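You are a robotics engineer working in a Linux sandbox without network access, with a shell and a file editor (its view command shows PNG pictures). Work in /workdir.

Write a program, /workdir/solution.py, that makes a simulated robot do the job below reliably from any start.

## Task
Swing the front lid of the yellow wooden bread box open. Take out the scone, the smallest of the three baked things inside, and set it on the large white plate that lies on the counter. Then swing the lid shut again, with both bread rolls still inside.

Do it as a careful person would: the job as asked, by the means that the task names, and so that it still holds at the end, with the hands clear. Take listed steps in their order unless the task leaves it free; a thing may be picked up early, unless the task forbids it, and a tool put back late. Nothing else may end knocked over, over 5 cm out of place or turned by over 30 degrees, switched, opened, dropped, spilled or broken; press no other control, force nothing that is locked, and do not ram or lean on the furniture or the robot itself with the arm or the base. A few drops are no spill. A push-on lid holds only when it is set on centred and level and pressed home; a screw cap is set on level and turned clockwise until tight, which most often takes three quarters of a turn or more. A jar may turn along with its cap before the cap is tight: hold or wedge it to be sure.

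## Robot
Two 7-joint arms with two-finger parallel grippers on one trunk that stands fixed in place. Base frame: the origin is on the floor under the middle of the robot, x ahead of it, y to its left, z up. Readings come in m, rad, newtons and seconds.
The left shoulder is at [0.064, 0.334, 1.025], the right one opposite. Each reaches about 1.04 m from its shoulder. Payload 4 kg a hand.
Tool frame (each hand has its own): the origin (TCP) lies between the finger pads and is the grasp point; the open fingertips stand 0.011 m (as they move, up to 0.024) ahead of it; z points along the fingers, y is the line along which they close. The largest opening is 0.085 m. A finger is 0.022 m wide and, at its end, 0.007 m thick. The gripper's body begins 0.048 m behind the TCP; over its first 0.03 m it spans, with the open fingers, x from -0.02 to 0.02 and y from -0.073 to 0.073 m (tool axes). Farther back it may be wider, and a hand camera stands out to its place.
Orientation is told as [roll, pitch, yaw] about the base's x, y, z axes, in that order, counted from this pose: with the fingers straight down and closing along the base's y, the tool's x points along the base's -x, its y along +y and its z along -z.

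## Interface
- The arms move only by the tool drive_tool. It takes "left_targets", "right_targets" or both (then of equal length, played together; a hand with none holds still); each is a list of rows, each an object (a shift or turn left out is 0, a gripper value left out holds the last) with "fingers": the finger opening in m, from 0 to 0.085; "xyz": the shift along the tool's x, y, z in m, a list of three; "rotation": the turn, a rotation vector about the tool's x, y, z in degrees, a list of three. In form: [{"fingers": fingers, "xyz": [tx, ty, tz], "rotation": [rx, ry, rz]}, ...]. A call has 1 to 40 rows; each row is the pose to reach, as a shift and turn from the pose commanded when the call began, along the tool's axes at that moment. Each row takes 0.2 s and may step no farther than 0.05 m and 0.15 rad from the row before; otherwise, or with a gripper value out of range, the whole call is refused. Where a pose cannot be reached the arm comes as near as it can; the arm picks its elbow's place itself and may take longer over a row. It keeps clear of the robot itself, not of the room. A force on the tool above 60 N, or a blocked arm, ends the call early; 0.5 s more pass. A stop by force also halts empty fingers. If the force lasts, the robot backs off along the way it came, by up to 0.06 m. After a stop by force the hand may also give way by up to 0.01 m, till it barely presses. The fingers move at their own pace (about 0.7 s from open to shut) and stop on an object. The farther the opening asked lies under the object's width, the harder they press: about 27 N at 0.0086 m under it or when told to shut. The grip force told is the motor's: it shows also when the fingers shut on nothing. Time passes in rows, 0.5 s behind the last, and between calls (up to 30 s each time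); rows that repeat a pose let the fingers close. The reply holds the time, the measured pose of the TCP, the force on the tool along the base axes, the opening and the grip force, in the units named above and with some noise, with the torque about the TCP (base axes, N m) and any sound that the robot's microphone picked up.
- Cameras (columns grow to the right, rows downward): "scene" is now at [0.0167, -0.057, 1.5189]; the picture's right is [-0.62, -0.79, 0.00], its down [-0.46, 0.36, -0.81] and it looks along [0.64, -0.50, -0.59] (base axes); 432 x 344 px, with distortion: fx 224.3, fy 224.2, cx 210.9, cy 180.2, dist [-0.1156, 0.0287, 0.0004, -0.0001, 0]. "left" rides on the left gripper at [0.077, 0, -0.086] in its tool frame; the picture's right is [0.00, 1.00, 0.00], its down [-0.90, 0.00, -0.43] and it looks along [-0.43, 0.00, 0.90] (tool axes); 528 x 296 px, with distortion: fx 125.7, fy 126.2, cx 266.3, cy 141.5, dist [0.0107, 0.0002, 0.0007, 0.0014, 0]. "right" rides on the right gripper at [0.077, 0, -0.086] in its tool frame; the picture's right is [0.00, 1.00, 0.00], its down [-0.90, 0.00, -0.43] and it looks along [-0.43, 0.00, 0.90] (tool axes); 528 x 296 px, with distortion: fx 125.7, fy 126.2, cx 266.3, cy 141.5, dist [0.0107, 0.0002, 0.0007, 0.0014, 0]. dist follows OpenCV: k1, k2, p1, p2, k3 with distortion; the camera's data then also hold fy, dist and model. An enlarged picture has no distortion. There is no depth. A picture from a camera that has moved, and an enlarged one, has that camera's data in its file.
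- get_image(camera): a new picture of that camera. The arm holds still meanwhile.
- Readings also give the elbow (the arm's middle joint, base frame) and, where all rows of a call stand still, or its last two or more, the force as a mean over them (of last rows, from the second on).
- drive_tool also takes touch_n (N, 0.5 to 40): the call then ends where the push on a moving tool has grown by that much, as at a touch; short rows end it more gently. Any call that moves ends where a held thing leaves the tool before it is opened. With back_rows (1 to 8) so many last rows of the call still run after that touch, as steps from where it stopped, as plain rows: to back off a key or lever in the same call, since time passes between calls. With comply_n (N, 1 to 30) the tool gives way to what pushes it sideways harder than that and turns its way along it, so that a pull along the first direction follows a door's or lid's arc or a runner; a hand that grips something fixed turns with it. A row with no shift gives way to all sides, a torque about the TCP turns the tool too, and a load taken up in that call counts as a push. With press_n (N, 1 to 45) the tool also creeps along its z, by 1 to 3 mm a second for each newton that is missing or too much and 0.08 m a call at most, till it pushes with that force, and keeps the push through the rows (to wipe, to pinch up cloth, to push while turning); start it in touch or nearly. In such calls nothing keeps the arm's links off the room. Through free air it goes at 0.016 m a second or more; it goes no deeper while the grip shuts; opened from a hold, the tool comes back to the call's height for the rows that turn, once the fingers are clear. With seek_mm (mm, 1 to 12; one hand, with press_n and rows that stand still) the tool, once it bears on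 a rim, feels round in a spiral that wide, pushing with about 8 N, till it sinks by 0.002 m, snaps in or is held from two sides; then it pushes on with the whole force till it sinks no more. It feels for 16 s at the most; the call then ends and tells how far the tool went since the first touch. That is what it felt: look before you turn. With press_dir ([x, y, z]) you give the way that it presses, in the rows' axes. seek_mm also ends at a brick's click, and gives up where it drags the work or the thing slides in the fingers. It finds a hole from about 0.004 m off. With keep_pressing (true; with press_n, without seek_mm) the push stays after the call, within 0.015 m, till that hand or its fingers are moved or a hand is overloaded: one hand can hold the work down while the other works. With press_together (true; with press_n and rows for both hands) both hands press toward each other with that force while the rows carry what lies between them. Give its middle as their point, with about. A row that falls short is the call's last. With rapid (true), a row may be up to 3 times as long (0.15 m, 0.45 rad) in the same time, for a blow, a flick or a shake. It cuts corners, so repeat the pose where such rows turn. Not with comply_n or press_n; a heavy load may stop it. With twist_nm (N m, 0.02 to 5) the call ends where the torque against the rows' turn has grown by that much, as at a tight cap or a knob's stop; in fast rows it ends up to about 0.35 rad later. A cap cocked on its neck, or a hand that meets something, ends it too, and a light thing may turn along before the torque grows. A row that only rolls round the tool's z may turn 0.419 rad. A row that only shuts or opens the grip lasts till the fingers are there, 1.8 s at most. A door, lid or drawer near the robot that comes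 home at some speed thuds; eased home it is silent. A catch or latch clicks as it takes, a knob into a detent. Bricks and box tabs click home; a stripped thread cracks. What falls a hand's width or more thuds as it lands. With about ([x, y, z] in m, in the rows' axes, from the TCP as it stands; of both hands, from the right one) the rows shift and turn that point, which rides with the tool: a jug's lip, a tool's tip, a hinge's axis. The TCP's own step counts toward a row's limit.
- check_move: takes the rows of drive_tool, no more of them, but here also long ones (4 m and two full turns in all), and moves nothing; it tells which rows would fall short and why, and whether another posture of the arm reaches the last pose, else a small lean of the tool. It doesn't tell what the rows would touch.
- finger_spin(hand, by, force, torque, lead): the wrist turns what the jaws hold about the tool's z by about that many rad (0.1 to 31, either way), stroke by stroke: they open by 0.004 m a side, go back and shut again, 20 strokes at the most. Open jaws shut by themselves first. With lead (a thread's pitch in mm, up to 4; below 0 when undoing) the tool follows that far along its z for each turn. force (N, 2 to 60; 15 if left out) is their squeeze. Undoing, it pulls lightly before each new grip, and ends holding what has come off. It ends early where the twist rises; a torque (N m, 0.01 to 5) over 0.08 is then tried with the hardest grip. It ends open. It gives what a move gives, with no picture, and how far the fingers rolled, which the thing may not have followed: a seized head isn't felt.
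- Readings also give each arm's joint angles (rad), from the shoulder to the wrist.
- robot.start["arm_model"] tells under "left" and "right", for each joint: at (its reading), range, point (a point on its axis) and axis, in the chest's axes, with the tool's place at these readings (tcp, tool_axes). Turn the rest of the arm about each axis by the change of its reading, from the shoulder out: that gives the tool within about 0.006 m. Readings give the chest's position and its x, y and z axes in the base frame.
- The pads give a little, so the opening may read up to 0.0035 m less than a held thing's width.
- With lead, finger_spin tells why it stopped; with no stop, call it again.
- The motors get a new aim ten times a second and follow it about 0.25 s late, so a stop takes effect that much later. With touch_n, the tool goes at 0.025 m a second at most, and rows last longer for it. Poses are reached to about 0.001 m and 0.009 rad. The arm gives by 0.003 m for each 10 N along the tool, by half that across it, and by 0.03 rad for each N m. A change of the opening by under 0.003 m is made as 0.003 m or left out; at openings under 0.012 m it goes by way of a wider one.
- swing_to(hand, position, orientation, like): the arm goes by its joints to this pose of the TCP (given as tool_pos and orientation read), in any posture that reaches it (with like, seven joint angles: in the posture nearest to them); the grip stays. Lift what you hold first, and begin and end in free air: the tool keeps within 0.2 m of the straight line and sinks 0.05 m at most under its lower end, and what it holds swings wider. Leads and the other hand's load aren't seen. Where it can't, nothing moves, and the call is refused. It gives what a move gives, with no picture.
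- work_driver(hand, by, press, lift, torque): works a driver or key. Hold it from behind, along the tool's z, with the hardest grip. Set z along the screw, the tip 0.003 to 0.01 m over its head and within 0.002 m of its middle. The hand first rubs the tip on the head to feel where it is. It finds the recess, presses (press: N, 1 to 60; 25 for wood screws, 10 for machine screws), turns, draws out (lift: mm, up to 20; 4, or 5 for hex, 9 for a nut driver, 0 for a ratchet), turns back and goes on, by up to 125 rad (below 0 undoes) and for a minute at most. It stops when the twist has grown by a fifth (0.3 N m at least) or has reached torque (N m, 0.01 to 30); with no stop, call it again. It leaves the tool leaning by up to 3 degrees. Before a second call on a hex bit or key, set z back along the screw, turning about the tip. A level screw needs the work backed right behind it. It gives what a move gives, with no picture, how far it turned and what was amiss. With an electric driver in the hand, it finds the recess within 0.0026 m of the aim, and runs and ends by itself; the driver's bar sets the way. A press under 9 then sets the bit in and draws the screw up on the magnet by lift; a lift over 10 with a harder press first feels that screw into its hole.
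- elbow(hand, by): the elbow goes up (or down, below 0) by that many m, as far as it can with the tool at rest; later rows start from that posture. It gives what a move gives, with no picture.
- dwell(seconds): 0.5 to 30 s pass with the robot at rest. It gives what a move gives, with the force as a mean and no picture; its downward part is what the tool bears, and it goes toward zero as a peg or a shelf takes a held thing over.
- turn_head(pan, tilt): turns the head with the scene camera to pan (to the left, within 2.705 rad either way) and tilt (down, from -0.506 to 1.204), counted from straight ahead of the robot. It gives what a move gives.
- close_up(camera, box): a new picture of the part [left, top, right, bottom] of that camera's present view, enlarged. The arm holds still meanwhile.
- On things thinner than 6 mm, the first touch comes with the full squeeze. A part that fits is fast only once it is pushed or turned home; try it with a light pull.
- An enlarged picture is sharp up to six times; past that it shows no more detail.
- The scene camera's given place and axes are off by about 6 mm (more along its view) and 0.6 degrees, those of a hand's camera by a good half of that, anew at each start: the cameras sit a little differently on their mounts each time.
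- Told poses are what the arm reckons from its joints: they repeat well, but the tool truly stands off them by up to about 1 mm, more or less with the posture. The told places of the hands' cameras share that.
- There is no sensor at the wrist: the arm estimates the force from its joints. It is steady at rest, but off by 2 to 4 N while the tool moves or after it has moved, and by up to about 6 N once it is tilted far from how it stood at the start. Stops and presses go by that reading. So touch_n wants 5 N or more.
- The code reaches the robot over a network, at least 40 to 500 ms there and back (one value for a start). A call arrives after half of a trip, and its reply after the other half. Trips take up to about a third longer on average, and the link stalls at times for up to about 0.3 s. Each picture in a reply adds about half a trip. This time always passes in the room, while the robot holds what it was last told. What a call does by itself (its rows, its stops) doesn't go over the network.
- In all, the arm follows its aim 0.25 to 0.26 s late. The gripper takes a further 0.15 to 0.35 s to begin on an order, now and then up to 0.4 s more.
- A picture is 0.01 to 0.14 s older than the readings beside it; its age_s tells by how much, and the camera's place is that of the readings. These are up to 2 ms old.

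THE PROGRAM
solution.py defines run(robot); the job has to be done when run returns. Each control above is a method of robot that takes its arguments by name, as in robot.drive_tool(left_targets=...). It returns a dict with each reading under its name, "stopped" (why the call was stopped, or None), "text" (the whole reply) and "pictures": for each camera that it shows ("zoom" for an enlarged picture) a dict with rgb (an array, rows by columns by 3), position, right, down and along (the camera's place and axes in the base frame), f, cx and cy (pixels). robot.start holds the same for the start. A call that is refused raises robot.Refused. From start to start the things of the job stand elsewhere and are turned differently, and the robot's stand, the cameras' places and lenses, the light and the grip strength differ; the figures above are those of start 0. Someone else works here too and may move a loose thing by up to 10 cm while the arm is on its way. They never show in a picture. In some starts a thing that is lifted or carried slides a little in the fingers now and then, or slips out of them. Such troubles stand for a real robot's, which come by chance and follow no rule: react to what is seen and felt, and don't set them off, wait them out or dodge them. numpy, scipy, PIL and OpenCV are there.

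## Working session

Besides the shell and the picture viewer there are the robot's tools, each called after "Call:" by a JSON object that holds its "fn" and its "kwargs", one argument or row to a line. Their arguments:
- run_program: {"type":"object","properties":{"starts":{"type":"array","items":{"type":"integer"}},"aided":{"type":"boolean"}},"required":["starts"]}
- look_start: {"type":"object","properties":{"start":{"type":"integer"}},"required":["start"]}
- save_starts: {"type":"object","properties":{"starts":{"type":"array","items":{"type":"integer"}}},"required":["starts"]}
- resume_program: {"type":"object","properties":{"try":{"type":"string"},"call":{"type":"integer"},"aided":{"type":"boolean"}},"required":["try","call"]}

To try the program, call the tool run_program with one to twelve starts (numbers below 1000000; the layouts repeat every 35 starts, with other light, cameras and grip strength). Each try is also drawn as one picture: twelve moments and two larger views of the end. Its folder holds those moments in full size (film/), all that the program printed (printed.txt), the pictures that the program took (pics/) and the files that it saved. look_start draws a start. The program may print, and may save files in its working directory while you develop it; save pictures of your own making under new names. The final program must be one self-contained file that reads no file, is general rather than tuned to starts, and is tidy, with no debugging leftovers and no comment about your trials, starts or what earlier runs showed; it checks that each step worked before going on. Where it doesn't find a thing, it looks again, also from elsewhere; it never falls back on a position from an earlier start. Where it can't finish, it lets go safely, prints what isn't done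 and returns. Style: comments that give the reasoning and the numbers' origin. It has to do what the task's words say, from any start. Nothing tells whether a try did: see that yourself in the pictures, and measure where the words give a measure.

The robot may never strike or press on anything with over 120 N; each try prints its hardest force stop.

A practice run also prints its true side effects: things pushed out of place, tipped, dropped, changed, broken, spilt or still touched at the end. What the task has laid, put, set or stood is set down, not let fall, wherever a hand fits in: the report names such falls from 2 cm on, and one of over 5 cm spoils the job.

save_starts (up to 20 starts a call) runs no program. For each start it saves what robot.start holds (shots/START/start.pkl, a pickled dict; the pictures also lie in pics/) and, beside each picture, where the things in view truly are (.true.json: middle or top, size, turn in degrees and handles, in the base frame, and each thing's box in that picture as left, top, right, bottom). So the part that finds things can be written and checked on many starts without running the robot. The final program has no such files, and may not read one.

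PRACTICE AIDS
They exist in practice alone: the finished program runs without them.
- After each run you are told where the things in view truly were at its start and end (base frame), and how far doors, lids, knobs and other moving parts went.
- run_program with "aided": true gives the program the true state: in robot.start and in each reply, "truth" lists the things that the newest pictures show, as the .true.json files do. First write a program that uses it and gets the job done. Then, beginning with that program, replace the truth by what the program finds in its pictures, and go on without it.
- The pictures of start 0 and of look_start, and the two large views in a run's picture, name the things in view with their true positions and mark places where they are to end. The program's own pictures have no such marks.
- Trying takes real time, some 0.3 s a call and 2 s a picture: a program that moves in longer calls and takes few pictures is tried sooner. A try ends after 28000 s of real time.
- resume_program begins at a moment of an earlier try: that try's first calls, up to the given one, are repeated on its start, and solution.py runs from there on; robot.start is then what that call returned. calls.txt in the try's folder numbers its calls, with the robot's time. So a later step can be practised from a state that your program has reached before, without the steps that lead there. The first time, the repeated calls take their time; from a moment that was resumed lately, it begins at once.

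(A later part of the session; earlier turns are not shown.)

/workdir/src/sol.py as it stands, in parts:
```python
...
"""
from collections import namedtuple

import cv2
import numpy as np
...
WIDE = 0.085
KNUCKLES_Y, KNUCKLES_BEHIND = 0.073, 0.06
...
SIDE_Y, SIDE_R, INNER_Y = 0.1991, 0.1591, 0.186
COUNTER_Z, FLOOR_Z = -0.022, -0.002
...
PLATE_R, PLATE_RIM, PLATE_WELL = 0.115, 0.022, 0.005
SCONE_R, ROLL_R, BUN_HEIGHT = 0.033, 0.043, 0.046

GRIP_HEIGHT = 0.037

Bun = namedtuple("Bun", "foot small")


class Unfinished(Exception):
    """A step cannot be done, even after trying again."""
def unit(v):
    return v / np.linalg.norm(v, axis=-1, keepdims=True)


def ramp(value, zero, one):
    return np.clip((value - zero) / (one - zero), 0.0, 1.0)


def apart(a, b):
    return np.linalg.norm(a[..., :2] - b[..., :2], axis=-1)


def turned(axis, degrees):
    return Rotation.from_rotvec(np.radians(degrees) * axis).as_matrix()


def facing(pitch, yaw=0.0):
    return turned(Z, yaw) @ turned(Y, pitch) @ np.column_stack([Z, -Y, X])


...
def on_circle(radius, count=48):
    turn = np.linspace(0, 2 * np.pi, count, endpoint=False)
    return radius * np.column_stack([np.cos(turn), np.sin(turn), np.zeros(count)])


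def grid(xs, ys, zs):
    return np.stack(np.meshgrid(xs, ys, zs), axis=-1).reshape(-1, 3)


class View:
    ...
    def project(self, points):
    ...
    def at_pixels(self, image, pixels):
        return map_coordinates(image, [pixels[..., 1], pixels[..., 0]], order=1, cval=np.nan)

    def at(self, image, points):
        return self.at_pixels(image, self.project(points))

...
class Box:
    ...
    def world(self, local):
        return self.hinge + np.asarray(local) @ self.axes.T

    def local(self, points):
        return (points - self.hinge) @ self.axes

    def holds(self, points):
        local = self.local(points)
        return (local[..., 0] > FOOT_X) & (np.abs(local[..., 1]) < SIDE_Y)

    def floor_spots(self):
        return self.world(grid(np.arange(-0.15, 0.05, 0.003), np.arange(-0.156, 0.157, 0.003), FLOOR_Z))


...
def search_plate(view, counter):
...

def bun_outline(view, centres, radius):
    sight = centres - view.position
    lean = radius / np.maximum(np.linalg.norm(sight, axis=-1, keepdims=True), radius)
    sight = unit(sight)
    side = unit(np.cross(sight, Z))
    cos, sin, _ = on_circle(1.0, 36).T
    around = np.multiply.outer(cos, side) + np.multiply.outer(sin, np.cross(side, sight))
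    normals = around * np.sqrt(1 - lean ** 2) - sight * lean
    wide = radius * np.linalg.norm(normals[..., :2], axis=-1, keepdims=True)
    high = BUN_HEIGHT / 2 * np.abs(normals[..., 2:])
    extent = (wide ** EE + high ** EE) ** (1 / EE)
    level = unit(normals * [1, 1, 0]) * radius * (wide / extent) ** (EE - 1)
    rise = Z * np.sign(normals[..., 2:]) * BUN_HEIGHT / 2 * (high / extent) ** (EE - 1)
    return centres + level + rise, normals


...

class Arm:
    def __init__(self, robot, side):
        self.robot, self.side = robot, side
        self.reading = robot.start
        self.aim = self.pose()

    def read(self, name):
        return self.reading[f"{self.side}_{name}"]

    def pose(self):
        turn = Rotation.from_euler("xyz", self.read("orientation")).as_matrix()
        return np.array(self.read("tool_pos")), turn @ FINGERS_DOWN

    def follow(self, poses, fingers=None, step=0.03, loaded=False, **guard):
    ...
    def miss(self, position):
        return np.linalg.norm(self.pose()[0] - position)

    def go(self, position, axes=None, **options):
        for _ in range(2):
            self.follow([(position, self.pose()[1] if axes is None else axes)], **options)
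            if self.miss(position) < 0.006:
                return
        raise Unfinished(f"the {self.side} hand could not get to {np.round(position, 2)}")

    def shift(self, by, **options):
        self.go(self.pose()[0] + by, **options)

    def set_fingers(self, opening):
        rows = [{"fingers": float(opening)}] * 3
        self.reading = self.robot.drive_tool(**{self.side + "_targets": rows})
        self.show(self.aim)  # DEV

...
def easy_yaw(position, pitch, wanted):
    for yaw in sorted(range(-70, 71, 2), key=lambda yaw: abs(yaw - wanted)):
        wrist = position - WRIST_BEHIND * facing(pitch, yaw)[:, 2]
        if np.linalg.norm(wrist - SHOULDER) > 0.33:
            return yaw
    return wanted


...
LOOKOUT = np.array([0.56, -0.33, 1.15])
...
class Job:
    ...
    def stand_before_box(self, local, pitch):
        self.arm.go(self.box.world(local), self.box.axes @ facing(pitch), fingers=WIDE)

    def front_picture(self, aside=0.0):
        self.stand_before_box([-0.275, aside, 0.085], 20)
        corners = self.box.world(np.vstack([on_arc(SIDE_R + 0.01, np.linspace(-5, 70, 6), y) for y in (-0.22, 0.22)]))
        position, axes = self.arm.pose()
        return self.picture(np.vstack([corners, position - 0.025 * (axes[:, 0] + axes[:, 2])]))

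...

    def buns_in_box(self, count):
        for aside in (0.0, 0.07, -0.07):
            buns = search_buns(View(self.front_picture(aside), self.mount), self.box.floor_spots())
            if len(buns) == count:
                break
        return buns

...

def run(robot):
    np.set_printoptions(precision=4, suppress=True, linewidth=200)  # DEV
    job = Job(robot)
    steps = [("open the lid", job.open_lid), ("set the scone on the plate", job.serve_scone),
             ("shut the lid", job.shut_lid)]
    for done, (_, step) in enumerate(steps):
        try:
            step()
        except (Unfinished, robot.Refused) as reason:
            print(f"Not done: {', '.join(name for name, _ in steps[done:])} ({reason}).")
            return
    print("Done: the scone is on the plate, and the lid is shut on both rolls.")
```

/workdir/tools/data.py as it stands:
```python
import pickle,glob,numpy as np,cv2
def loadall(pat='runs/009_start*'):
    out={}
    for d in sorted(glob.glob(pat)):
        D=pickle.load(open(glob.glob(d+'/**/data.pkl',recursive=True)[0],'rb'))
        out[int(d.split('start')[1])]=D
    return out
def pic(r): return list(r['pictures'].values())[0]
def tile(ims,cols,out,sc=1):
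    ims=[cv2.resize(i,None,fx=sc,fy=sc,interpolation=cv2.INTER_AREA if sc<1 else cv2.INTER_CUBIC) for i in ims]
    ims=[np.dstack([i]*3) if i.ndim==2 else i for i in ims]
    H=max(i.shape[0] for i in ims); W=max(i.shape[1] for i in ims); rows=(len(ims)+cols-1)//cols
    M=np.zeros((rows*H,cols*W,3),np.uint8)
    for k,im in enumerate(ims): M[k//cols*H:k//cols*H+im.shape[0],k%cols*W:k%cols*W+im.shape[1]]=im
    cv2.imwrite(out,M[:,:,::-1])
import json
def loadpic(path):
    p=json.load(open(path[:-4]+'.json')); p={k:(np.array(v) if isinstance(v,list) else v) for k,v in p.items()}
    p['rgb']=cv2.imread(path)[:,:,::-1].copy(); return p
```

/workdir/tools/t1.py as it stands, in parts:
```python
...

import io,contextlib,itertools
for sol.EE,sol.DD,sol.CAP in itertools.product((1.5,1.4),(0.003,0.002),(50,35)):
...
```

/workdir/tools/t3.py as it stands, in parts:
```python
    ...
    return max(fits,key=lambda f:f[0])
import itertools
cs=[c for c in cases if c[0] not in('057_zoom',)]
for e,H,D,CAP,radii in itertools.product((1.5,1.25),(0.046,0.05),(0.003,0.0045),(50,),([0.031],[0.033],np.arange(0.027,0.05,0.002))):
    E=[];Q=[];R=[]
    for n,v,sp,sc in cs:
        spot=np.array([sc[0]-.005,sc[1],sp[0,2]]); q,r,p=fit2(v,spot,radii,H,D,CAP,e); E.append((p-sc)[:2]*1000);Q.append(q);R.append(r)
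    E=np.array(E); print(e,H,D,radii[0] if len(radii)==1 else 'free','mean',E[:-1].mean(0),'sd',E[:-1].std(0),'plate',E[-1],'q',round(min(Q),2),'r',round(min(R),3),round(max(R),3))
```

```bash
cd /workdir && python - <<'E'
t=open('tools/t1.py').read()
t=t[:t.index("import io,contextlib")]+'''
import itertools
def scores(view,feet,radius,D,CAP,H,e,clip):
    sol.EE=e; sol.BUN_HEIGHT=H
    centres,crust=feet+Z*H/2,view.crust()
    points,normals=bun_outline(view,centres,radius)
    inner,outer=view.project(points-D*normals),view.project(points+D*normals)
    ch=np.nan_to_num(np.linalg.norm([view.at_pixels(c,inner)-view.at_pixels(c,outer) for c in view.rgb.transpose(2,0,1)],axis=0))
    edge={0:np.tanh(ch/CAP),1:np.minimum(ch/CAP,1),2:ramp(ch,CAP/2,CAP)}[clip].mean(0)
    inside=np.mean([view.at(crust,centres+p*(points[::3]-centres)) for p in (0.3,0.7)],axis=(0,1))
    return edge*ramp(np.nan_to_num(inside),0.2,0.55)
for e,D,(CAP,clip),H in itertools.product((1.5,1.65),(0.002,0.0025),((50,0),(40,1),(40,2),(55,2)),(0.046,)):
  RL=[];RS=[];SS=[];SL=[];N=[];E=[];PL=0;NR=[]
  for n,v,sp,sc in cases:
    a,b=scores(v,sp,0.033,D,CAP,H,e,clip),scores(v,sp,0.044,D,CAP,H,e,clip)
    near=apart(sp,sc)<0.05
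    if n=='plate': PL=(a[near].max().round(2),b[near].max().round(2)); continue
    SS.append(a[near].max()); SL.append(b[near].max())
    if n!='057_zoom': E.append((sp[(a*near).argmax()]-sc)[:2]*1000)
    far='inz' in n or n in('022_zoom','057_zoom'); free=apart(sp,sc)>0.06
    for k in (1,2):
        c=np.array([sc[0] if n!='057_zoom' else .97,sc[1]-0.11*k,0]); m=apart(sp,c)<0.05; free&=apart(sp,c)>0.06
        if far: RL.append(b[m].max()); RS.append(a[m].max())
        elif k==1 and 'in2' in n: NR.append(b[m].max()-a[m].max())
    N.append(np.maximum(a,b)[free].max())
  RL,RS,SS,SL=map(np.array,(RL,RS,SS,SL))
  print(e,D,CAP,clip,f'roll min {RL.min():.2f} margin {(RL-RS).min():.2f} near {min(NR):.2f} scone min {SS.min():.2f} margin {(SS-SL).min():.2f} false {max(N):.2f}',np.mean(E,0),np.std(E,0),*PL)
'''
open('tools/t4.py','w').write(t)
E
python tools/t4.py
```

```text
1.5 0.002 50 0 roll min 0.82 margin 0.11 near 0.03 scone min 0.73 margin 0.13 false 0.47 [-7.  -1.6] [1.7 1.8] 0.64 0.55
1.5 0.002 40 1 roll min 0.94 margin 0.16 near -0.01 scone min 0.83 margin 0.13 false 0.59 [-7.8 -1.3] [2.8 1.6] 0.8 0.68
1.5 0.002 40 2 roll min 0.87 margin 0.20 near 0.04 scone min 0.72 margin 0.17 false 0.47 [-6.7 -1.3] [2.1 1.6] 0.66 0.56
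1.5 0.002 55 2 roll min 0.78 margin 0.14 near 0.08 scone min 0.65 margin 0.16 false 0.38 [-6.1 -1.8] [1.8 1.7] 0.53 0.47
1.5 0.0025 50 0 roll min 0.88 margin 0.14 near 0.01 scone min 0.80 margin 0.13 false 0.52 [-7.2 -1.3] [2.  1.7] 0.7 0.59
1.5 0.0025 40 1 roll min 0.98 margin 0.17 near 0.01 scone min 0.87 margin 0.10 false 0.63 [-7.2 -1. ] [2.6 1.7] 0.84 0.75
1.5 0.0025 40 2 roll min 0.96 margin 0.24 near 0.03 scone min 0.79 margin 0.14 false 0.53 [-6.9 -0.8] [2.7 1.8] 0.7 0.62
1.5 0.0025 55 2 roll min 0.91 margin 0.25 near 0.04 scone min 0.73 margin 0.20 false 0.46 [-6.5 -1.3] [2.4 1.7] 0.62 0.52
1.65 0.002 50 0 roll min 0.82 margin 0.17 near 0.14 scone min 0.72 margin 0.10 false 0.44 [-9.1 -2.7] [2.2 2.3] 0.62 0.54
1.65 0.002 40 1 roll min 0.95 margin 0.19 near 0.13 scone min 0.80 margin 0.12 false 0.55 [-9.2 -2.7] [2.9 2.5] 0.78 0.69
1.65 0.002 40 2 roll min 0.91 margin 0.26 near 0.19 scone min 0.67 margin 0.14 false 0.44 [-9.4 -2.9] [3.2 2.5] 0.63 0.53
1.65 0.002 55 2 roll min 0.81 margin 0.24 near 0.21 scone min 0.60 margin 0.12 false 0.34 [-9.9 -3.4] [2.5 2.7] 0.48 0.45
1.65 0.0025 50 0 roll min 0.86 margin 0.18 near 0.13 scone min 0.78 margin 0.10 false 0.48 [-9.1 -2.6] [2.5 2.5] 0.68 0.59
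1.65 0.0025 40 1 roll min 0.96 margin 0.17 near 0.12 scone min 0.88 margin 0.12 false 0.61 [-9.1 -2.6] [3.1 2.2] 0.83 0.74
1.65 0.0025 40 2 roll min 0.94 margin 0.24 near 0.20 scone min 0.78 margin 0.15 false 0.53 [-9.1 -2.6] [3.1 2.4] 0.7 0.61
1.65 0.0025 55 2 roll min 0.88 margin 0.26 near 0.21 scone min 0.70 margin 0.16 false 0.42 [-9.1 -2.1] [3.  2.8] 0.58 0.5
```

```bash
cd /workdir && sed -i 's/^for e,D,(CAP,clip),H in .*/for (e,e2),D,(CAP,clip),H in itertools.product(((1.3,1.65),(1.4,1.6),(1.5,1.65),(1.4,1.75)),(0.0025,0.003),((46,2),(60,2)),(0.046,)):/; s/scores(v,sp,0.044,D,CAP,H,e,clip)/scores(v,sp,0.044,D,CAP,H,e2,clip)/; s/print(e,D/print(e,e2,D/' tools/t4.py && python tools/t4.py
```

```text
1.3 1.65 0.0025 46 2 roll min 0.93 margin 0.16 near 0.07 scone min 0.79 margin 0.21 false 0.53 [-4. -1.] [2.3 1.8] 0.67 0.55
1.3 1.65 0.0025 60 2 roll min 0.85 margin 0.18 near 0.08 scone min 0.74 margin 0.24 false 0.42 [-4. -1.] [2.3 1.8] 0.6 0.47
1.3 1.65 0.003 46 2 roll min 0.95 margin 0.15 near 0.10 scone min 0.83 margin 0.17 false 0.55 [-5. -1.] [1.4 1.7] 0.7 0.62
1.3 1.65 0.003 60 2 roll min 0.89 margin 0.15 near 0.07 scone min 0.82 margin 0.23 false 0.47 [-4.5 -1.1] [2.2 1.7] 0.64 0.51
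1.4 1.6 0.0025 46 2 roll min 0.93 margin 0.25 near 0.11 scone min 0.80 margin 0.21 false 0.47 [-5.3 -1. ] [3.2 2. ] 0.67 0.55
1.4 1.6 0.0025 60 2 roll min 0.87 margin 0.23 near 0.07 scone min 0.75 margin 0.25 false 0.39 [-5.1 -1.1] [2.3 1.7] 0.59 0.48
1.4 1.6 0.003 46 2 roll min 0.96 margin 0.23 near 0.11 scone min 0.83 margin 0.20 false 0.52 [-6.5 -1. ] [2.9 2. ] 0.7 0.62
1.4 1.6 0.003 60 2 roll min 0.90 margin 0.23 near 0.09 scone min 0.80 margin 0.23 false 0.45 [-5.4 -1.1] [2.9 1.7] 0.63 0.51
1.5 1.65 0.0025 46 2 roll min 0.93 margin 0.22 near 0.15 scone min 0.77 margin 0.17 false 0.48 [-7. -1.] [2.5 1.7] 0.67 0.55
1.5 1.65 0.0025 60 2 roll min 0.85 margin 0.25 near 0.14 scone min 0.71 margin 0.20 false 0.39 [-6.5 -1.3] [2.4 1.7] 0.58 0.47
1.5 1.65 0.003 46 2 roll min 0.95 margin 0.21 near 0.16 scone min 0.82 margin 0.16 false 0.53 [-6.5 -0.8] [2.7 1.8] 0.7 0.62
1.5 1.65 0.003 60 2 roll min 0.89 margin 0.22 near 0.15 scone min 0.77 margin 0.19 false 0.45 [-6.7 -1.5] [2.1 1.6] 0.63 0.51
1.4 1.75 0.0025 46 2 roll min 0.90 margin 0.21 near 0.16 scone min 0.80 margin 0.20 false 0.47 [-5.3 -1. ] [3.2 2. ] 0.67 0.56
1.4 1.75 0.0025 60 2 roll min 0.81 margin 0.20 near 0.15 scone min 0.75 margin 0.24 false 0.39 [-5.1 -1.1] [2.3 1.7] 0.59 0.47
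1.4 1.75 0.003 46 2 roll min 0.92 margin 0.20 near 0.16 scone min 0.83 margin 0.17 false 0.53 [-6.5 -1. ] [2.9 2. ] 0.7 0.65
1.4 1.75 0.003 60 2 roll min 0.87 margin 0.19 near 0.16 scone min 0.80 margin 0.22 false 0.45 [-5.4 -1.1] [2.9 1.7] 0.63 0.54
```

```bash
cd /workdir && python - <<'E'
s=open('src/sol.py').read()
a=s.index('def bun_outline('); b=s.index('class Arm:')
s=s[:a]+'''def bun_outline(view, centres, radius, power):
    sight = centres - view.position
    lean = radius / np.maximum(np.linalg.norm(sight, axis=-1, keepdims=True), 2 * radius)
    sight = unit(sight)
    side = unit(np.cross(sight, Z))
    cos, sin, _ = on_circle(1.0, 36).T
    around = np.multiply.outer(cos, side) + np.multiply.outer(sin, np.cross(side, sight))
    normals = around * np.sqrt(1 - lean ** 2) - sight * lean
    wide = radius * np.linalg.norm(normals[..., :2], axis=-1, keepdims=True)
    high = BUN_HEIGHT / 2 * np.abs(normals[..., 2:])
    extent = (wide ** power + high ** power) ** (1 / power)
    level = unit(normals * [1, 1, 0]) * radius * (wide / extent) ** (power - 1)
    rise = Z * np.sign(normals[..., 2:]) * BUN_HEIGHT / 2 * (high / extent) ** (power - 1)
    return centres + level + rise, normals


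def search_buns(view, feet):
    centres, crust = feet + Z * BUN_HEIGHT / 2, view.crust()

    def match(radius, power):
        points, normals = bun_outline(view, centres, radius, power)
        inner, outer = view.project(points - 0.0025 * normals), view.project(points + 0.0025 * normals)
        change = [view.at_pixels(band, inner) - view.at_pixels(band, outer) for band in view.rgb.transpose(2, 0, 1)]
        edge = ramp(np.nan_to_num(np.linalg.norm(change, axis=0)), 23, 46).mean(axis=0)
        inside = np.mean([view.at(crust, centres + part * (points[::3] - centres)) for part in (0.3, 0.7)], axis=(0, 1))
        return edge * ramp(np.nan_to_num(inside), 0.2, 0.55)

    small, large = match(SCONE_R, 1.4), match(ROLL_R, 1.6)
    score, scones, rolls = np.maximum(small, large), [], []
    while score.max() > 0.56:
        best = score.argmax()
        near = apart(feet, feet[best]) < 0.06  # DEV
        print('  bun', feet[best], small[near].max().round(2), large[near].max().round(2))  # DEV
        (scones if small[best] > large[best] else rolls).append(feet[best])
        score[apart(feet, feet[best]) < 0.06] = 0
    print('  next', score.max().round(2))  # DEV
    return scones, rolls


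'''+s[b:]
s=s.replace("0.033, 0.043, 0.046","0.033, 0.044, 0.046").replace('Bun = namedtuple("Bun", "foot small")\n','').replace("from collections import namedtuple\n\n","").replace("GRIP_HEIGHT = 0.037\n","")
a=s.index('    def buns_in_box('); b=s.index('def run(robot)')
s=s[:a]+'''    def look_inside(self, scone_count):
        for aside in (0.0, 0.07, -0.07):
            scones, self.rolls = search_buns(View(self.front_picture(aside), self.mount), self.box.floor_spots())
            if len(scones) == scone_count and len(self.rolls) == 2:
                return scones
        raise Unfinished(f"the box shows {len(self.rolls)} rolls and {len(scones)} scones")

    def head_view(self):
        return View(self.robot.get_image(camera="scene")["pictures"]["scene"])

    def see_plate(self):
        for look in (self.look, self.head_view):
            plate = search_plate(look(), self.box.counter)
            if plate is not None:
                self.plate = plate
                return True
        return False

    def find_plate(self):
        for yaw in (0, -25, 25):
            if self.see_plate():
                return
            self.arm.go(LOOKOUT, facing(20, yaw))
        if not self.see_plate():
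            raise Unfinished("the plate was not found")

    def on_ground(self, points):
        feet, off_plate = np.array(points), apart(points, self.plate)
        height = np.where(off_plate < PLATE_R, np.interp(off_plate, [0.04, 0.08], [PLATE_WELL, PLATE_RIM]), 0.0)
        feet[..., 2] = self.box.counter + np.where(self.box.holds(points), FLOOR_Z - COUNTER_Z, height)
        return feet

    def see_scone(self, near, reach):
        steps = np.arange(-reach, reach, 0.003)
        feet = self.on_ground(near + grid(steps, steps, 0.0))
        feet = feet[np.all([apart(feet, roll) > 0.06 for roll in self.rolls], axis=0)]
        half = reach + SCONE_R
        scones, _ = search_buns(self.look(near + grid([-half, half], [-half, half], [0, BUN_HEIGHT])), feet)
        self.truth('see', scones[0] if scones else None)  # DEV
        return scones[0] if scones else None

    def truth(self, tag, seen=None):  # DEV
        if 'truth' not in self.robot.start: return  # DEV
        for t in self.robot.get_image(camera='right')['truth']:  # DEV
            if t['name'] == 'scone':  # DEV
                print('TRUTH', tag, t['centre'], 'rel', ((t['centre'] - self.arm.pose()[0]) * 1000).round(1), 'yaw', t['yaw'], 'tilt', t['tilt'], '' if seen is None else ((seen - t['centre'])[:2] * 1000).round(1))  # DEV

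    def find_scone(self, near):
        scone = self.see_scone(near, 0.04)
        for stand in (lambda: self.arm.shift(0.06 * Z), lambda: self.stand_before_box([-0.275, 0, 0.12], 20),
                      lambda: self.arm.go(LOOKOUT, facing(20))):
            if scone is None:
                stand()
                self.see_plate()
                scone = self.see_scone(near, 0.2)
        if scone is None:
            raise Unfinished("the scone was lost from sight")
        return scone

    def lies_deep(self, scone):
        return self.box.holds(scone) and self.box.local(scone)[0] > -0.06

    def grip_pose(self, scone):
        x, y, _ = self.box.local(scone)
        if self.box.holds(scone):
            overlap = abs(y) + KNUCKLES_Y + 0.012 - INNER_Y
            self.yaw = self.box.yaw + np.sign(y) * np.degrees(np.clip(overlap / KNUCKLES_BEHIND, 0, 0.4))
        else:
            self.yaw = easy_yaw(scone, PLACE_PITCH, self.yaw)
        if self.lies_deep(scone):
            return self.box.world([min(x + 0.005, -0.022), y, FLOOR_Z + 0.036]), facing(15, self.yaw)
        position = scone + turned(Z, self.yaw) @ [0.006, 0.0, 0.026]
        position[2] = max(position[2], self.box.counter + PLATE_RIM + 0.016)
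        return position, facing(26, self.yaw)

    def reach_round(self, scone):
        for _ in range(4):
            position, axes = self.grip_pose(scone)
            self.arm.go(position - 0.09 * axes[:, 2], axes, fingers=WIDE)
            expected, scone = scone, self.find_scone(scone)
            if apart(scone, expected) < 0.012 and self.arm.miss(position) < 0.1:
                position, axes = self.grip_pose(scone)
                self.arm.follow([(position - 0.05 * axes[:, 2], axes), (position, axes)], touch_n=8)
                return scone
        raise Unfinished("the scone does not stay in one place")

    def squeeze(self, force):
        for opening in np.arange(0.066, 0.035, -0.0031):
            self.arm.set_fingers(opening)
            if self.arm.read("gripper_force") > force:
                self.truth('squeezed')  # DEV
                return True
        return False

    def holding(self):
        return self.arm.read("gripper_force") > 0.6

    def let_go(self):
        self.truth('let go')  # DEV
        self.arm.set_fingers(WIDE)
        self.arm.shift(-0.09 * self.arm.pose()[1][:, 2])

    def carry(self, position, axes):
        for _ in range(3):
            arrived = self.arm.follow([(position, axes)], step=0.012)
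            self.truth('carry')  # DEV
            if arrived or not self.holding():
                break
        return self.holding() and self.arm.miss(position) < 0.006

    def draw_forward(self):
        position, axes = self.arm.pose()
        self.carry(position - turned(Z, self.yaw) @ X * 0.07, axes)

    def bring_to_plate(self, scone):
        position, axes = self.arm.pose()
        hang = position[2] - scone[2]
        position[2] = self.box.counter + PLATE_RIM + 0.013 + hang
        if not self.carry(position, axes):
            return
        if self.box.holds(scone):
            if not self.carry(position - turned(Z, self.yaw) @ X * (self.box.local(position)[0] + 0.215), axes):
                return
        for _ in range(4):
            position = np.array([*self.plate[:2], position[2]])
            self.yaw = easy_yaw(position, PLACE_PITCH, self.yaw)
            if not self.carry(position, facing(PLACE_PITCH, self.yaw)):
                return
            if self.see_plate() and apart(self.plate, position) < 0.015:
                return

    def set_down(self, hang):
        position, axes = self.arm.pose()
        self.arm.follow([(self.on_ground(position) + hang * Z, axes)], step=0.004, touch_n=6)

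    def serve_scone(self):
        scone, = self.look_inside(1)
        self.find_plate()
        for _ in range(10):
            scone = self.reach_round(scone)
            hang = self.arm.pose()[0][2] - scone[2]
            if self.lies_deep(scone):
                if self.squeeze(1.2):
                    self.draw_forward()
            elif self.squeeze(2.2):
                self.bring_to_plate(scone)
                if self.holding():
                    self.set_down(hang)
            near = self.arm.pose()[0]
            self.let_go()
            if not self.box.holds(near):
                self.see_plate()
            scone = self.find_scone(self.on_ground(near))
            if apart(scone, self.plate) < 0.045:
                self.look_inside(0)
                return
        raise Unfinished("the scone keeps slipping")


PLACE_PITCH = 32


'''+s[b:]
open('src/sol.py','w').write(s)
E
cp src/sol.py solution.py
```

```text
(no output)
```

Call:
{"fn": "run_program", "kwargs": {
  "starts": [0,1,5],
  "aided": true
}}

```text
start 0: the program ran to its end; ended at 141 s after 107 calls; force stops 0; side effects: breadbox was pushed out of place; supper plate was pushed out of place; picture: runs/013_start0/film.png
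truly, at the start (base frame, m): bread box lid middle [0.878, -0.3, 1.016], turned to -0.0 degrees (shut 0.0, open 50.0); supper plate middle [0.605, -0.567, 0.921], turned 157.0 degrees; front right burner grate middle [0.61, 0.182, 0.932], turned -90.0 degrees; front right burner knob middle [0.442, 0.12, 0.838], turned to 0.0 degrees (shut 0.0, open 200.0); back right burner knob middle [0.442, 0.198, 0.838], turned to 0.0 degrees (shut 0.0, open 200.0)
truly, at the end (base frame, m): bread box lid middle [0.794, -0.4, 1.068], turned to 50.0 degrees (shut 0.0, open 50.0); scone middle [0.694, -0.477, 0.954], turned 3.0 degrees; supper plate middle [0.559, -0.77, 0.921], turned 162.0 degrees; creamer middle [0.811, -0.371, 1.131], turned -115.0 degrees; honey bottle middle [0.743, -0.511, 1.163], turned -118.0 degrees; toothpick jar middle [0.798, -0.436, 1.134], turned -116.0 degrees; butter dish cover middle [0.856, -0.284, 1.131], turned -110.0 degrees; bread box middle [0.766, -0.388, 1.001], turned -114.0 degrees; bread roll middle [0.784, -0.396, 0.953]; butter dish middle [0.857, -0.284, 1.095], turned -110.0 degrees; bread roll middle [0.758, -0.519, 0.953]; front right burner grate middle [0.61, 0.182, 0.932], turned -90.0 degrees; left cancel key middle [0.842, -0.593, 0.955], slid to -0.0 (shut 0.0, open 0.003); corner chest top drawer middle [0.685, -0.449, 0.752], slid to 0.0 (shut 0.0, open 0.4); back right burner knob middle [0.442, 0.198, 0.838], turned to 0.0 degrees (shut 0.0, open 200.0); left toaster lever middle [0.907, -0.59, 1.046], slid to -0.0 (shut 0.0, open 0.066)
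truly, parts that move: bread box lid turns from 0 (shut) to 50 (open) degrees: -0 at the start, -0 to 50 on the way, 50 at the end; front right burner knob turns from 0 (shut) to 200 (open) degrees: 0 at the start, 0 to 0 on the way, 0 at the end; back right burner knob turns from 0 (shut) to 200 (open) degrees: 0 at the start, 0 to 0 on the way, 0 at the end; left cancel key slides from 0 (shut) to 3 (open) mm: -0 at the start, -0 to -0 on the way, -0 at the end; left toaster lever slides from 0 (shut) to 66 (open) mm: -0 at the start, -0 to -0 on the way, -0 at the end; corner chest top drawer slides from 0 (shut) to 400 (open) mm: 0 at the start, 0 to 0 on the way, 0 at the end; toast shade dial turns from 0 (shut) to 240 (open) degrees: 0 at the start, 0 to 0 on the way, 0 at the end; right cancel key slides from 0 (shut) to 3 (open) mm: -0 at the start, -0 to -0 on the way, -0 at the end
7, -0.068, 0.967] rel [ -0.7   0.9 -15.7] yaw 14.0 tilt 0 
t 121.6 [ 0.6283 -0.5096  0.9824] err [ 3.5  4.6 -1.9] F [2.5, 6.1, -3.3] w 0.0601 0.3 q [-0.52  0.44  0.04  2.12  0.95 -0.61 -0.56]  ['stops so far: 1']
t 123.2 [ 0.6098 -0.5646  0.982 ] err [ 4.1  5.2 -2.5] F [4.3, 6.7, -2.2] w 0.0601 0.4 q [-0.67  0.46  0.04  2.06  1.19 -0.65 -0.7 ]  ['stops so far: 1']
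TRUTH carry [0.608, -0.564, 0.967] rel [ -1.8   0.6 -15. ] yaw 15.0 tilt 6 
TRUTH let go [0.608, -0.564, 0.967] rel [ -1.8   0.6 -15. ] yaw 15.0 tilt 6 
t 125.8 [ 0.6101 -0.5641  0.9825] err [ 4.4  5.7 -2. ] F [1.4, 1.2, 0.5] w 0.0842 0.1 q [-0.66  0.46  0.04  2.06  1.18 -0.64 -0.69]  ['stops so far: 1']
t 127.3 [ 0.5316 -0.5707  1.0302] err [-2.  -6.3  0.4] F [1.2, -1.6, -2.6] w 0.085 0.0 q [-0.81  0.27  0.07  2.16  1.46 -0.73 -0.88]  ['stops so far: 1']
t 128.2 [ 0.5334 -0.5647  1.0297] err [-0.2 -0.3 -0.1] F [0.6, -1.7, -0.1] w 0.085 0.1 q [-0.8   0.26  0.06  2.17  1.44 -0.72 -0.87]  ['stops so far: 1']
plate 0.5600519801163997 -0.7616598510215496 0.4583333333333333
  bun [ 0.6088 -0.5776  0.9109] 0.77 0.54
  next 0.27
TRUTH see [0.6, -0.571, 0.954] rel [ 66.6  -6.3 -75.7] yaw 20.0 tilt 0 [ 8.8 -6.6]
t 130.0 [ 0.5334 -0.5776  0.9884] err [-0.5  0.   0. ] F [0.6, -0.2, 1.1] w 0.085 0.1 q [-0.82  0.44  0.12  2.25  1.18 -0.93 -0.49]  ['stops so far: 1']
  bun [ 0.6168 -0.5726  0.9109] 0.59 0.71
  next 0.0
TRUTH see [0.6, -0.571, 0.954] rel [ 66.6   6.6 -34.4] yaw 20.0 tilt 0 
t 131.8 [ 0.5343 -0.5775  1.0493] err [0.9 0.1 0.9] F [0.3, 0.9, -0.8] w 0.085 0.1 q [-0.82  0.28  0.1   2.17  1.37 -0.84 -0.77]  ['stops so far: 1']
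plate 0.5586039439398865 -0.7668813297167033 0.5
  next 0.53
TRUTH see [0.6, -0.571, 0.954] rel [ 65.7   6.5 -95.3] yaw 20.0 tilt 0 
t 135.8 [ 0.7097 -0.3011  1.0529] err [-0.   0.1 -0. ] F [-5.6, -2.1, 0.6] w 0.0857 0.9 q [ 0.16  0.41  0.1   2.08 -0.11 -0.56  0.02]  ['stops so far: 1']
plate 0.8905207811386067 0.0889640566797147 0.20833333333333334
plate 0.5550386242349707 -0.7734784929860471 0.5208333333333334
  next 0.48
TRUTH see [0.694, -0.477, 0.954] rel [ -15.7 -175.9  -98.9] yaw 3.0 tilt 0 
t 139.3 [ 0.5603 -0.3319  1.1493] err [ 0.3 -1.9 -0.7] F [1.0, 0.6, -2.5] w 0.085 0.1 q [ 0.08 -0.1   0.1   2.32  0.04 -0.3  -0.02]  ['stops so far: 1']
plate 0.5578786584171 -0.7626863557091689 0.5833333333333334
  next 0.54
TRUTH see [0.694, -0.477, 0.954] rel [ 133.7 -145.1 -195.3] yaw 3.0 tilt 0 
Not done: set the scone on the plate, shut the lid (the scone was lost from sight).

start 1: the program ran to its end; ended at 102 s after 76 calls; force stops 0; side effects: none; picture: runs/013_start1/film.png
truly, at the start (base frame, m): bread box lid middle [0.878, -0.25, 1.016], turned to -0.0 degrees (shut 0.0, open 50.0); supper plate middle [0.57, -0.299, 0.921], turned -69.0 degrees; front right burner grate middle [0.61, 0.232, 0.932], turned -90.0 degrees; front right burner knob middle [0.442, 0.17, 0.838], turned to 0.0 degrees (shut 0.0, open 200.0); back right burner knob middle [0.442, 0.248, 0.838], turned to 0.0 degrees (shut 0.0, open 200.0)
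truly, at the end (base frame, m): bread box lid middle [0.878, -0.25, 1.016], turned to -0.0 degrees (shut 0.0, open 50.0); scone middle [0.567, -0.296, 0.939], turned -101.0 degrees; supper plate middle [0.57, -0.299, 0.921], turned -69.0 degrees; bread box middle [0.949, -0.25, 1.001], turned -90.0 degrees; creamer middle [0.985, -0.215, 1.131], turned -90.0 degrees; corner chest top drawer middle [0.685, -0.399, 0.752], slid to 0.0 (shut 0.0, open 0.4); toothpick jar middle [1.0, -0.28, 1.134], turned -90.0 degrees; butter dish middle [0.99, -0.117, 1.095], turned -86.0 degrees; butter dish cover middle [0.99, -0.117, 1.131], turned -86.0 degrees; left cancel key middle [0.821, -0.555, 0.955], slid to -0.0 (shut 0.0, open 0.003); honey bottle middle [0.99, -0.37, 1.163], turned -90.0 degrees; left toaster lever middle [0.886, -0.546, 1.046], slid to -0.0 (shut 0.0, open 0.066); toast shade dial middle [0.815, -0.605, 0.96], turned to 0.0 degrees (shut 0.0, open 240.0); front right burner grate middle [0.61, 0.232, 0.932], turned -90.0 degrees; toaster middle [0.925, -0.605, 1.003], turned -90.0 degrees; right cancel key middle [0.821, -0.655, 0.955], slid to -0.0 (shut 0.0, open 0.003)
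truly, parts that move: bread box lid turns from 0 (shut) to 50 (open) degrees: -0 at the start, -0 to 49.7 on the way, -0 at the end; front right burner knob turns from 0 (shut) to 200 (open) degrees: 0 at the start, 0 to 0 on the way, 0 at the end; back right burner knob turns from 0 (shut) to 200 (open) degrees: 0 at the start, 0 to 0 on the way, 0 at the end; left cancel key slides from 0 (shut) to 3 (open) mm: -0 at the start, -0 to -0 on the way, -0 at the end; left toaster lever slides from 0 (shut) to 66 (open) mm: -0 at the start, -0 to -0 on the way, -0 at the end; toast shade dial turns from 0 (shut) to 240 (open) degrees: 0 at the start, 0 to 0 on the way, 0 at the end; corner chest top drawer slides from 0 (shut) to 400 (open) mm: 0 at the start, 0 to 0 on the way, 0 at the end; right cancel key slides from 0 (shut) to 3 (open) mm: -0 at the start, -0 to -0 on the way, -0 at the end
 2.24 -1.37 -0.74  0.57]  
TRUTH carry [0.568, -0.296, 0.97] rel [-0.6  0.1 -2.2] yaw -100.0 tilt 6 
plate 0.5681524377547353 -0.2968638217842814 0.6041666666666666
t 79.0 [ 0.5684 -0.2962  0.9401] err [-0.2 -0.1 -0.8] F [-0.6, -1.5, 3.3] w 0.0583 3.9 q [ 0.66  0.5   0.19  2.27 -1.25 -0.77  0.4 ]  
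TRUTH let go [0.567, -0.296, 0.939] rel [-1.4  0.2 -1.1] yaw -101.0 tilt 0 
t 80.8 [ 0.5684 -0.2961  0.9401] err [-0.2  0.  -0.8] F [-0.1, -1.9, 2.3] w 0.0847 0.1 q [ 0.65  0.5   0.18  2.27 -1.25 -0.76  0.39]  
t 82.2 [ 0.5006 -0.26    0.9881] err [-0.3  0.3  0.4] F [-1.1, -0.2, -0.8] w 0.0847 0.0 q [ 0.84  0.31  0.12  2.32 -1.59 -0.88  0.61]  
plate 0.5671289542540628 -0.29613484921980593 0.875
  bun [ 0.5644 -0.2942  0.9139] 0.95 0.65
  next 0.0
TRUTH see [0.567, -0.296, 0.939] rel [ 66.4 -36.  -49.1] yaw -101.0 tilt 0 [-2.6  1.8]
t 84.8 [ 0.7097 -0.2495  1.0141] err [ 0.7 -0.6 -1.8] F [-0.8, -1.2, 1.0] w 0.0847 0.0 q [ 0.29  0.52  0.09  2.09 -0.31 -0.69  0.13]  
  bun [ 0.96   -0.2486  0.9289] 0.7 0.98
  bun [ 0.9601 -0.3566  0.9289] 0.66 0.92
  next 0.26
t 85.8 [ 0.7086 -0.249   1.0166] err [-0.4 -0.1  0.7] F [-0.7, -2.4, -0.4] w 0.0847 0.1 q [ 0.27  0.51  0.08  2.09 -0.28 -0.69  0.12]  
refit [-0.2541 -0.1078 -0.3135 -0.0184] 1.0 lid 49.8999999999998
t 87.6 [ 0.8325 -0.2487  1.0881] err [ 0.2  0.  -0.5] F [-1.9, -1.2, 0.1] w 0.0405 0.2 q [ 0.26  0.58  0.16  1.61 -0.33 -0.27  0.19]  
t 90.2 [ 0.8797 -0.2488  1.0718] err [ 0.4 -0.1  0.3] F [-2.6, -0.2, 3.3] w 0.0405 0.1 q [ 0.25  0.7   0.17  1.45 -0.33 -0.22  0.18]  
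t 91.9 [ 0.8794 -0.2496  1.072 ] err [ 0.1 -0.9  0.5] F [-2.7, -2.0, 2.8] w 0.0177 17.2 q [ 0.25  0.7   0.17  1.45 -0.34 -0.22  0.19]  
t 96.3 [ 0.8103 -0.2497  0.9663] err [ 0.  -0.9 -0.2] F [1.0, -4.1, 2.8] w 0.0177 17.7 q [ 0.23  0.71  0.1   1.71 -0.3  -0.38  0.14]  
t 97.4 [ 0.809  -0.2497  0.9565] err [ 0.5 -0.9  3.5] F [0.2, -3.5, 6.2] w 0.0177 17.0 q [ 0.23  0.72  0.1   1.72 -0.29 -0.38  0.14]  ['heard: thud']
t 99.4 [ 0.809  -0.2497  0.9565] err [ 0.5 -0.9  3.5] F [0.6, 1.4, 2.1] w 0.0401 0.1 q [ 0.23  0.72  0.1   1.72 -0.29 -0.38  0.14]  
t 100.5 [ 0.7644 -0.2484  0.9777] err [-0.4  1.3 -2.1] F [0.4, -2.5, 0.9] w 0.0401 0.0 q [ 0.26  0.61  0.1   1.86 -0.3  -0.42  0.14]  
t 102.2 [ 0.7096 -0.2496  1.0151] err [ 0.6 -0.7 -0.8] F [0.1, -1.5, 1.7] w 0.0851 0.0 q [ 0.28  0.51  0.09  2.09 -0.29 -0.67  0.12]  
refit [ 0.0052 -0.2209 -0.1782 -0.0364] 1.0 lid 0.39999999999997726
Done: the scone is on the plate, and the lid is shut on both rolls.

start 5: the program ran to its end; ended at 164 s after 119 calls; force stops 0; side effects: biscuit broken; picture: runs/013_start5/film.png
truly, at the start (base frame, m): bread box lid middle [0.878, -0.25, 1.016], turned to -0.0 degrees (shut 0.0, open 50.0); supper plate middle [0.626, -0.396, 0.921], turned -158.0 degrees; front right burner knob middle [0.442, 0.17, 0.838], turned to 0.0 degrees (shut 0.0, open 200.0); front right burner grate middle [0.61, 0.232, 0.932], turned -90.0 degrees; back right burner knob middle [0.442, 0.248, 0.838], turned to 0.0 degrees (shut 0.0, open 200.0)
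truly, at the end (base frame, m): bread box lid middle [0.878, -0.25, 1.016], turned to -0.0 degrees (shut 0.0, open 50.0); scone middle [0.638, -0.391, 0.939], turned -64.0 degrees; supper plate middle [0.626, -0.396, 0.921], turned -158.0 degrees; bread box middle [0.949, -0.25, 1.001], turned -90.0 degrees; creamer middle [0.985, -0.215, 1.131], turned -90.0 degrees; corner chest top drawer middle [0.685, -0.399, 0.752], slid to 0.0 (shut 0.0, open 0.4); toothpick jar middle [1.0, -0.28, 1.134], turned -90.0 degrees; butter dish middle [0.99, -0.117, 1.095], turned -86.0 degrees; butter dish cover middle [0.99, -0.117, 1.131], turned -86.0 degrees; left cancel key middle [0.822, -0.555, 0.955], slid to -0.0 (shut 0.0, open 0.003); honey bottle middle [0.99, -0.37, 1.163], turned -90.0 degrees; left toaster lever middle [0.886, -0.546, 1.046], slid to -0.0 (shut 0.0, open 0.066); toast shade dial middle [0.815, -0.605, 0.96], turned to 0.0 degrees (shut 0.0, open 240.0); front right burner grate middle [0.61, 0.232, 0.932], turned -90.0 degrees; toaster middle [0.925, -0.605, 1.003], turned -90.0 degrees; right cancel key middle [0.822, -0.655, 0.955], slid to -0.0 (shut 0.0, open 0.003)
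truly, parts that move: bread box lid turns from 0 (shut) to 50 (open) degrees: -0 at the start, -0 to 49.6 on the way, -0 at the end; front right burner knob turns from 0 (shut) to 200 (open) degrees: 0 at the start, 0 to 0 on the way, 0 at the end; back right burner knob turns from 0 (shut) to 200 (open) degrees: 0 at the start, 0 to 0 on the way, 0 at the end; left toaster lever slides from 0 (shut) to 66 (open) mm: -0 at the start, -0 to -0 on the way, -0 at the end; toast shade dial turns from 0 (shut) to 240 (open) degrees: 0 at the start, 0 to 0 on the way, 0 at the end; corner chest top drawer slides from 0 (shut) to 400 (open) mm: 0 at the start, 0 to 0 on the way, 0 at the end; right cancel key slides from 0 (shut) to 3 (open) mm: -0 at the start, -0 to -0 on the way, -0 at the end; left cancel key slides from 0 (shut) to 3 (open) mm: -0 at the start, -0 to -0 on the way, -0 at the end
3334
t 137.4 [ 0.6237 -0.3931  0.9713] err [-0.1  0.3 31.6] F [4.8, 1.1, 4.2] w 0.0543 3.5 q [-0.59  0.45 -0.34  2.23  0.57 -0.53 -0.15] stopped in row 3 (right hand): the force on the tool changed by as much as was asked; the commanded pose now lies on the row's line, as far along as the tool got 
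TRUTH let go [0.638, -0.392, 0.942] rel [ 14.3   1.1 -29.3] yaw -68.0 tilt 11 
t 139.6 [ 0.6235 -0.3942  0.9703] err [-0.2 -1.1 -1. ] F [4.0, -0.4, 1.3] w 0.0848 0.0 q [-0.59  0.44 -0.34  2.22  0.57 -0.5  -0.16]  
t 140.9 [ 0.5475 -0.4051  1.0179] err [-0.4 -0.5 -0.1] F [2.3, -2.0, 1.1] w 0.0848 0.0 q [-0.9   0.21 -0.51  2.34  0.95 -0.48 -0.5 ]  
plate 0.6228525672311279 -0.39669200640792646 0.875
  bun [ 0.6377 -0.3911  0.914 ] 0.74 0.64
  next 0.49
TRUTH see [0.638, -0.391, 0.939] rel [ 90.5  14.1 -78.9] yaw -64.0 tilt 0 [-0.3 -0.1]
t 144.2 [ 0.7089 -0.2491  1.0157] err [-0.3  1.  -0.3] F [3.4, -2.4, 1.5] w 0.0848 0.0 q [ 0.22  0.51  0.01  2.09 -0.32 -0.7   0.17]  
  bun [ 0.9602 -0.2505  0.929 ] 0.73 0.99
  bun [ 0.96   -0.3585  0.929 ] 0.7 0.93
  next 0.43
t 145.5 [ 0.7093 -0.2506  1.0159] err [ 0.1 -0.5 -0.1] F [3.0, -2.3, 1.9] w 0.0848 0.1 q [ 0.22  0.51  0.    2.09 -0.31 -0.7   0.16]  
refit [ 0.1548 -0.1416 -0.5548  0.0113] 1.0 lid 49.8999999999998
t 147.6 [ 0.8333 -0.2493  1.0879] err [ 0.9  1.  -0.8] F [4.2, -1.7, 1.3] w 0.0396 0.1 q [ 0.25  0.58  0.13  1.6  -0.41 -0.26  0.28]  
t 150.2 [ 0.8791 -0.2514  1.0719] err [-0.3 -1.   0.3] F [2.9, -2.5, 0.5] w 0.0396 0.1 q [ 0.22  0.7   0.12  1.45 -0.4  -0.22  0.27]  
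t 152.1 [ 0.879  -0.2498  1.0721] err [-0.4  0.6  0.5] F [3.4, 0.4, 0.7] w 0.0175 20.2 q [ 0.22  0.7   0.12  1.45 -0.39 -0.22  0.27]  
t 156.6 [ 0.8099 -0.2495  0.9672] err [-0.5  0.8  0.6] F [2.8, 0.1, 2.3] w 0.0175 19.9 q [ 0.18  0.71  0.04  1.71 -0.33 -0.38  0.21]  
t 157.9 [ 0.8086 -0.2494  0.9568] err [-0.   0.9  3.7] F [3.9, 0.4, 3.3] w 0.0175 20.1 q [ 0.2   0.72  0.04  1.72 -0.35 -0.4   0.21]  ['heard: thud']
t 160.4 [ 0.8085 -0.2495  0.9568] err [-0.1  0.8  3.7] F [3.9, -1.6, -0.5] w 0.04 0.0 q [ 0.2   0.72  0.04  1.72 -0.35 -0.4   0.21]  
t 161.5 [ 0.7638 -0.2502  0.9771] err [-0.4 -0.8 -3. ] F [2.8, -2.2, -0.7] w 0.04 0.0 q [ 0.22  0.61  0.05  1.86 -0.35 -0.42  0.21]  
t 163.3 [ 0.7092 -0.2504  1.0162] err [ 0.  -0.3  0.2] F [3.8, -1.0, -0.9] w 0.0852 0.1 q [ 0.22  0.51  0.01  2.09 -0.31 -0.7   0.16]  
refit [ 0.1106 -0.0634 -0.5977  0.0693] 1.0 lid 0.2999999999999776
Done: the scone is on the plate, and the lid is shut on both rolls.
```

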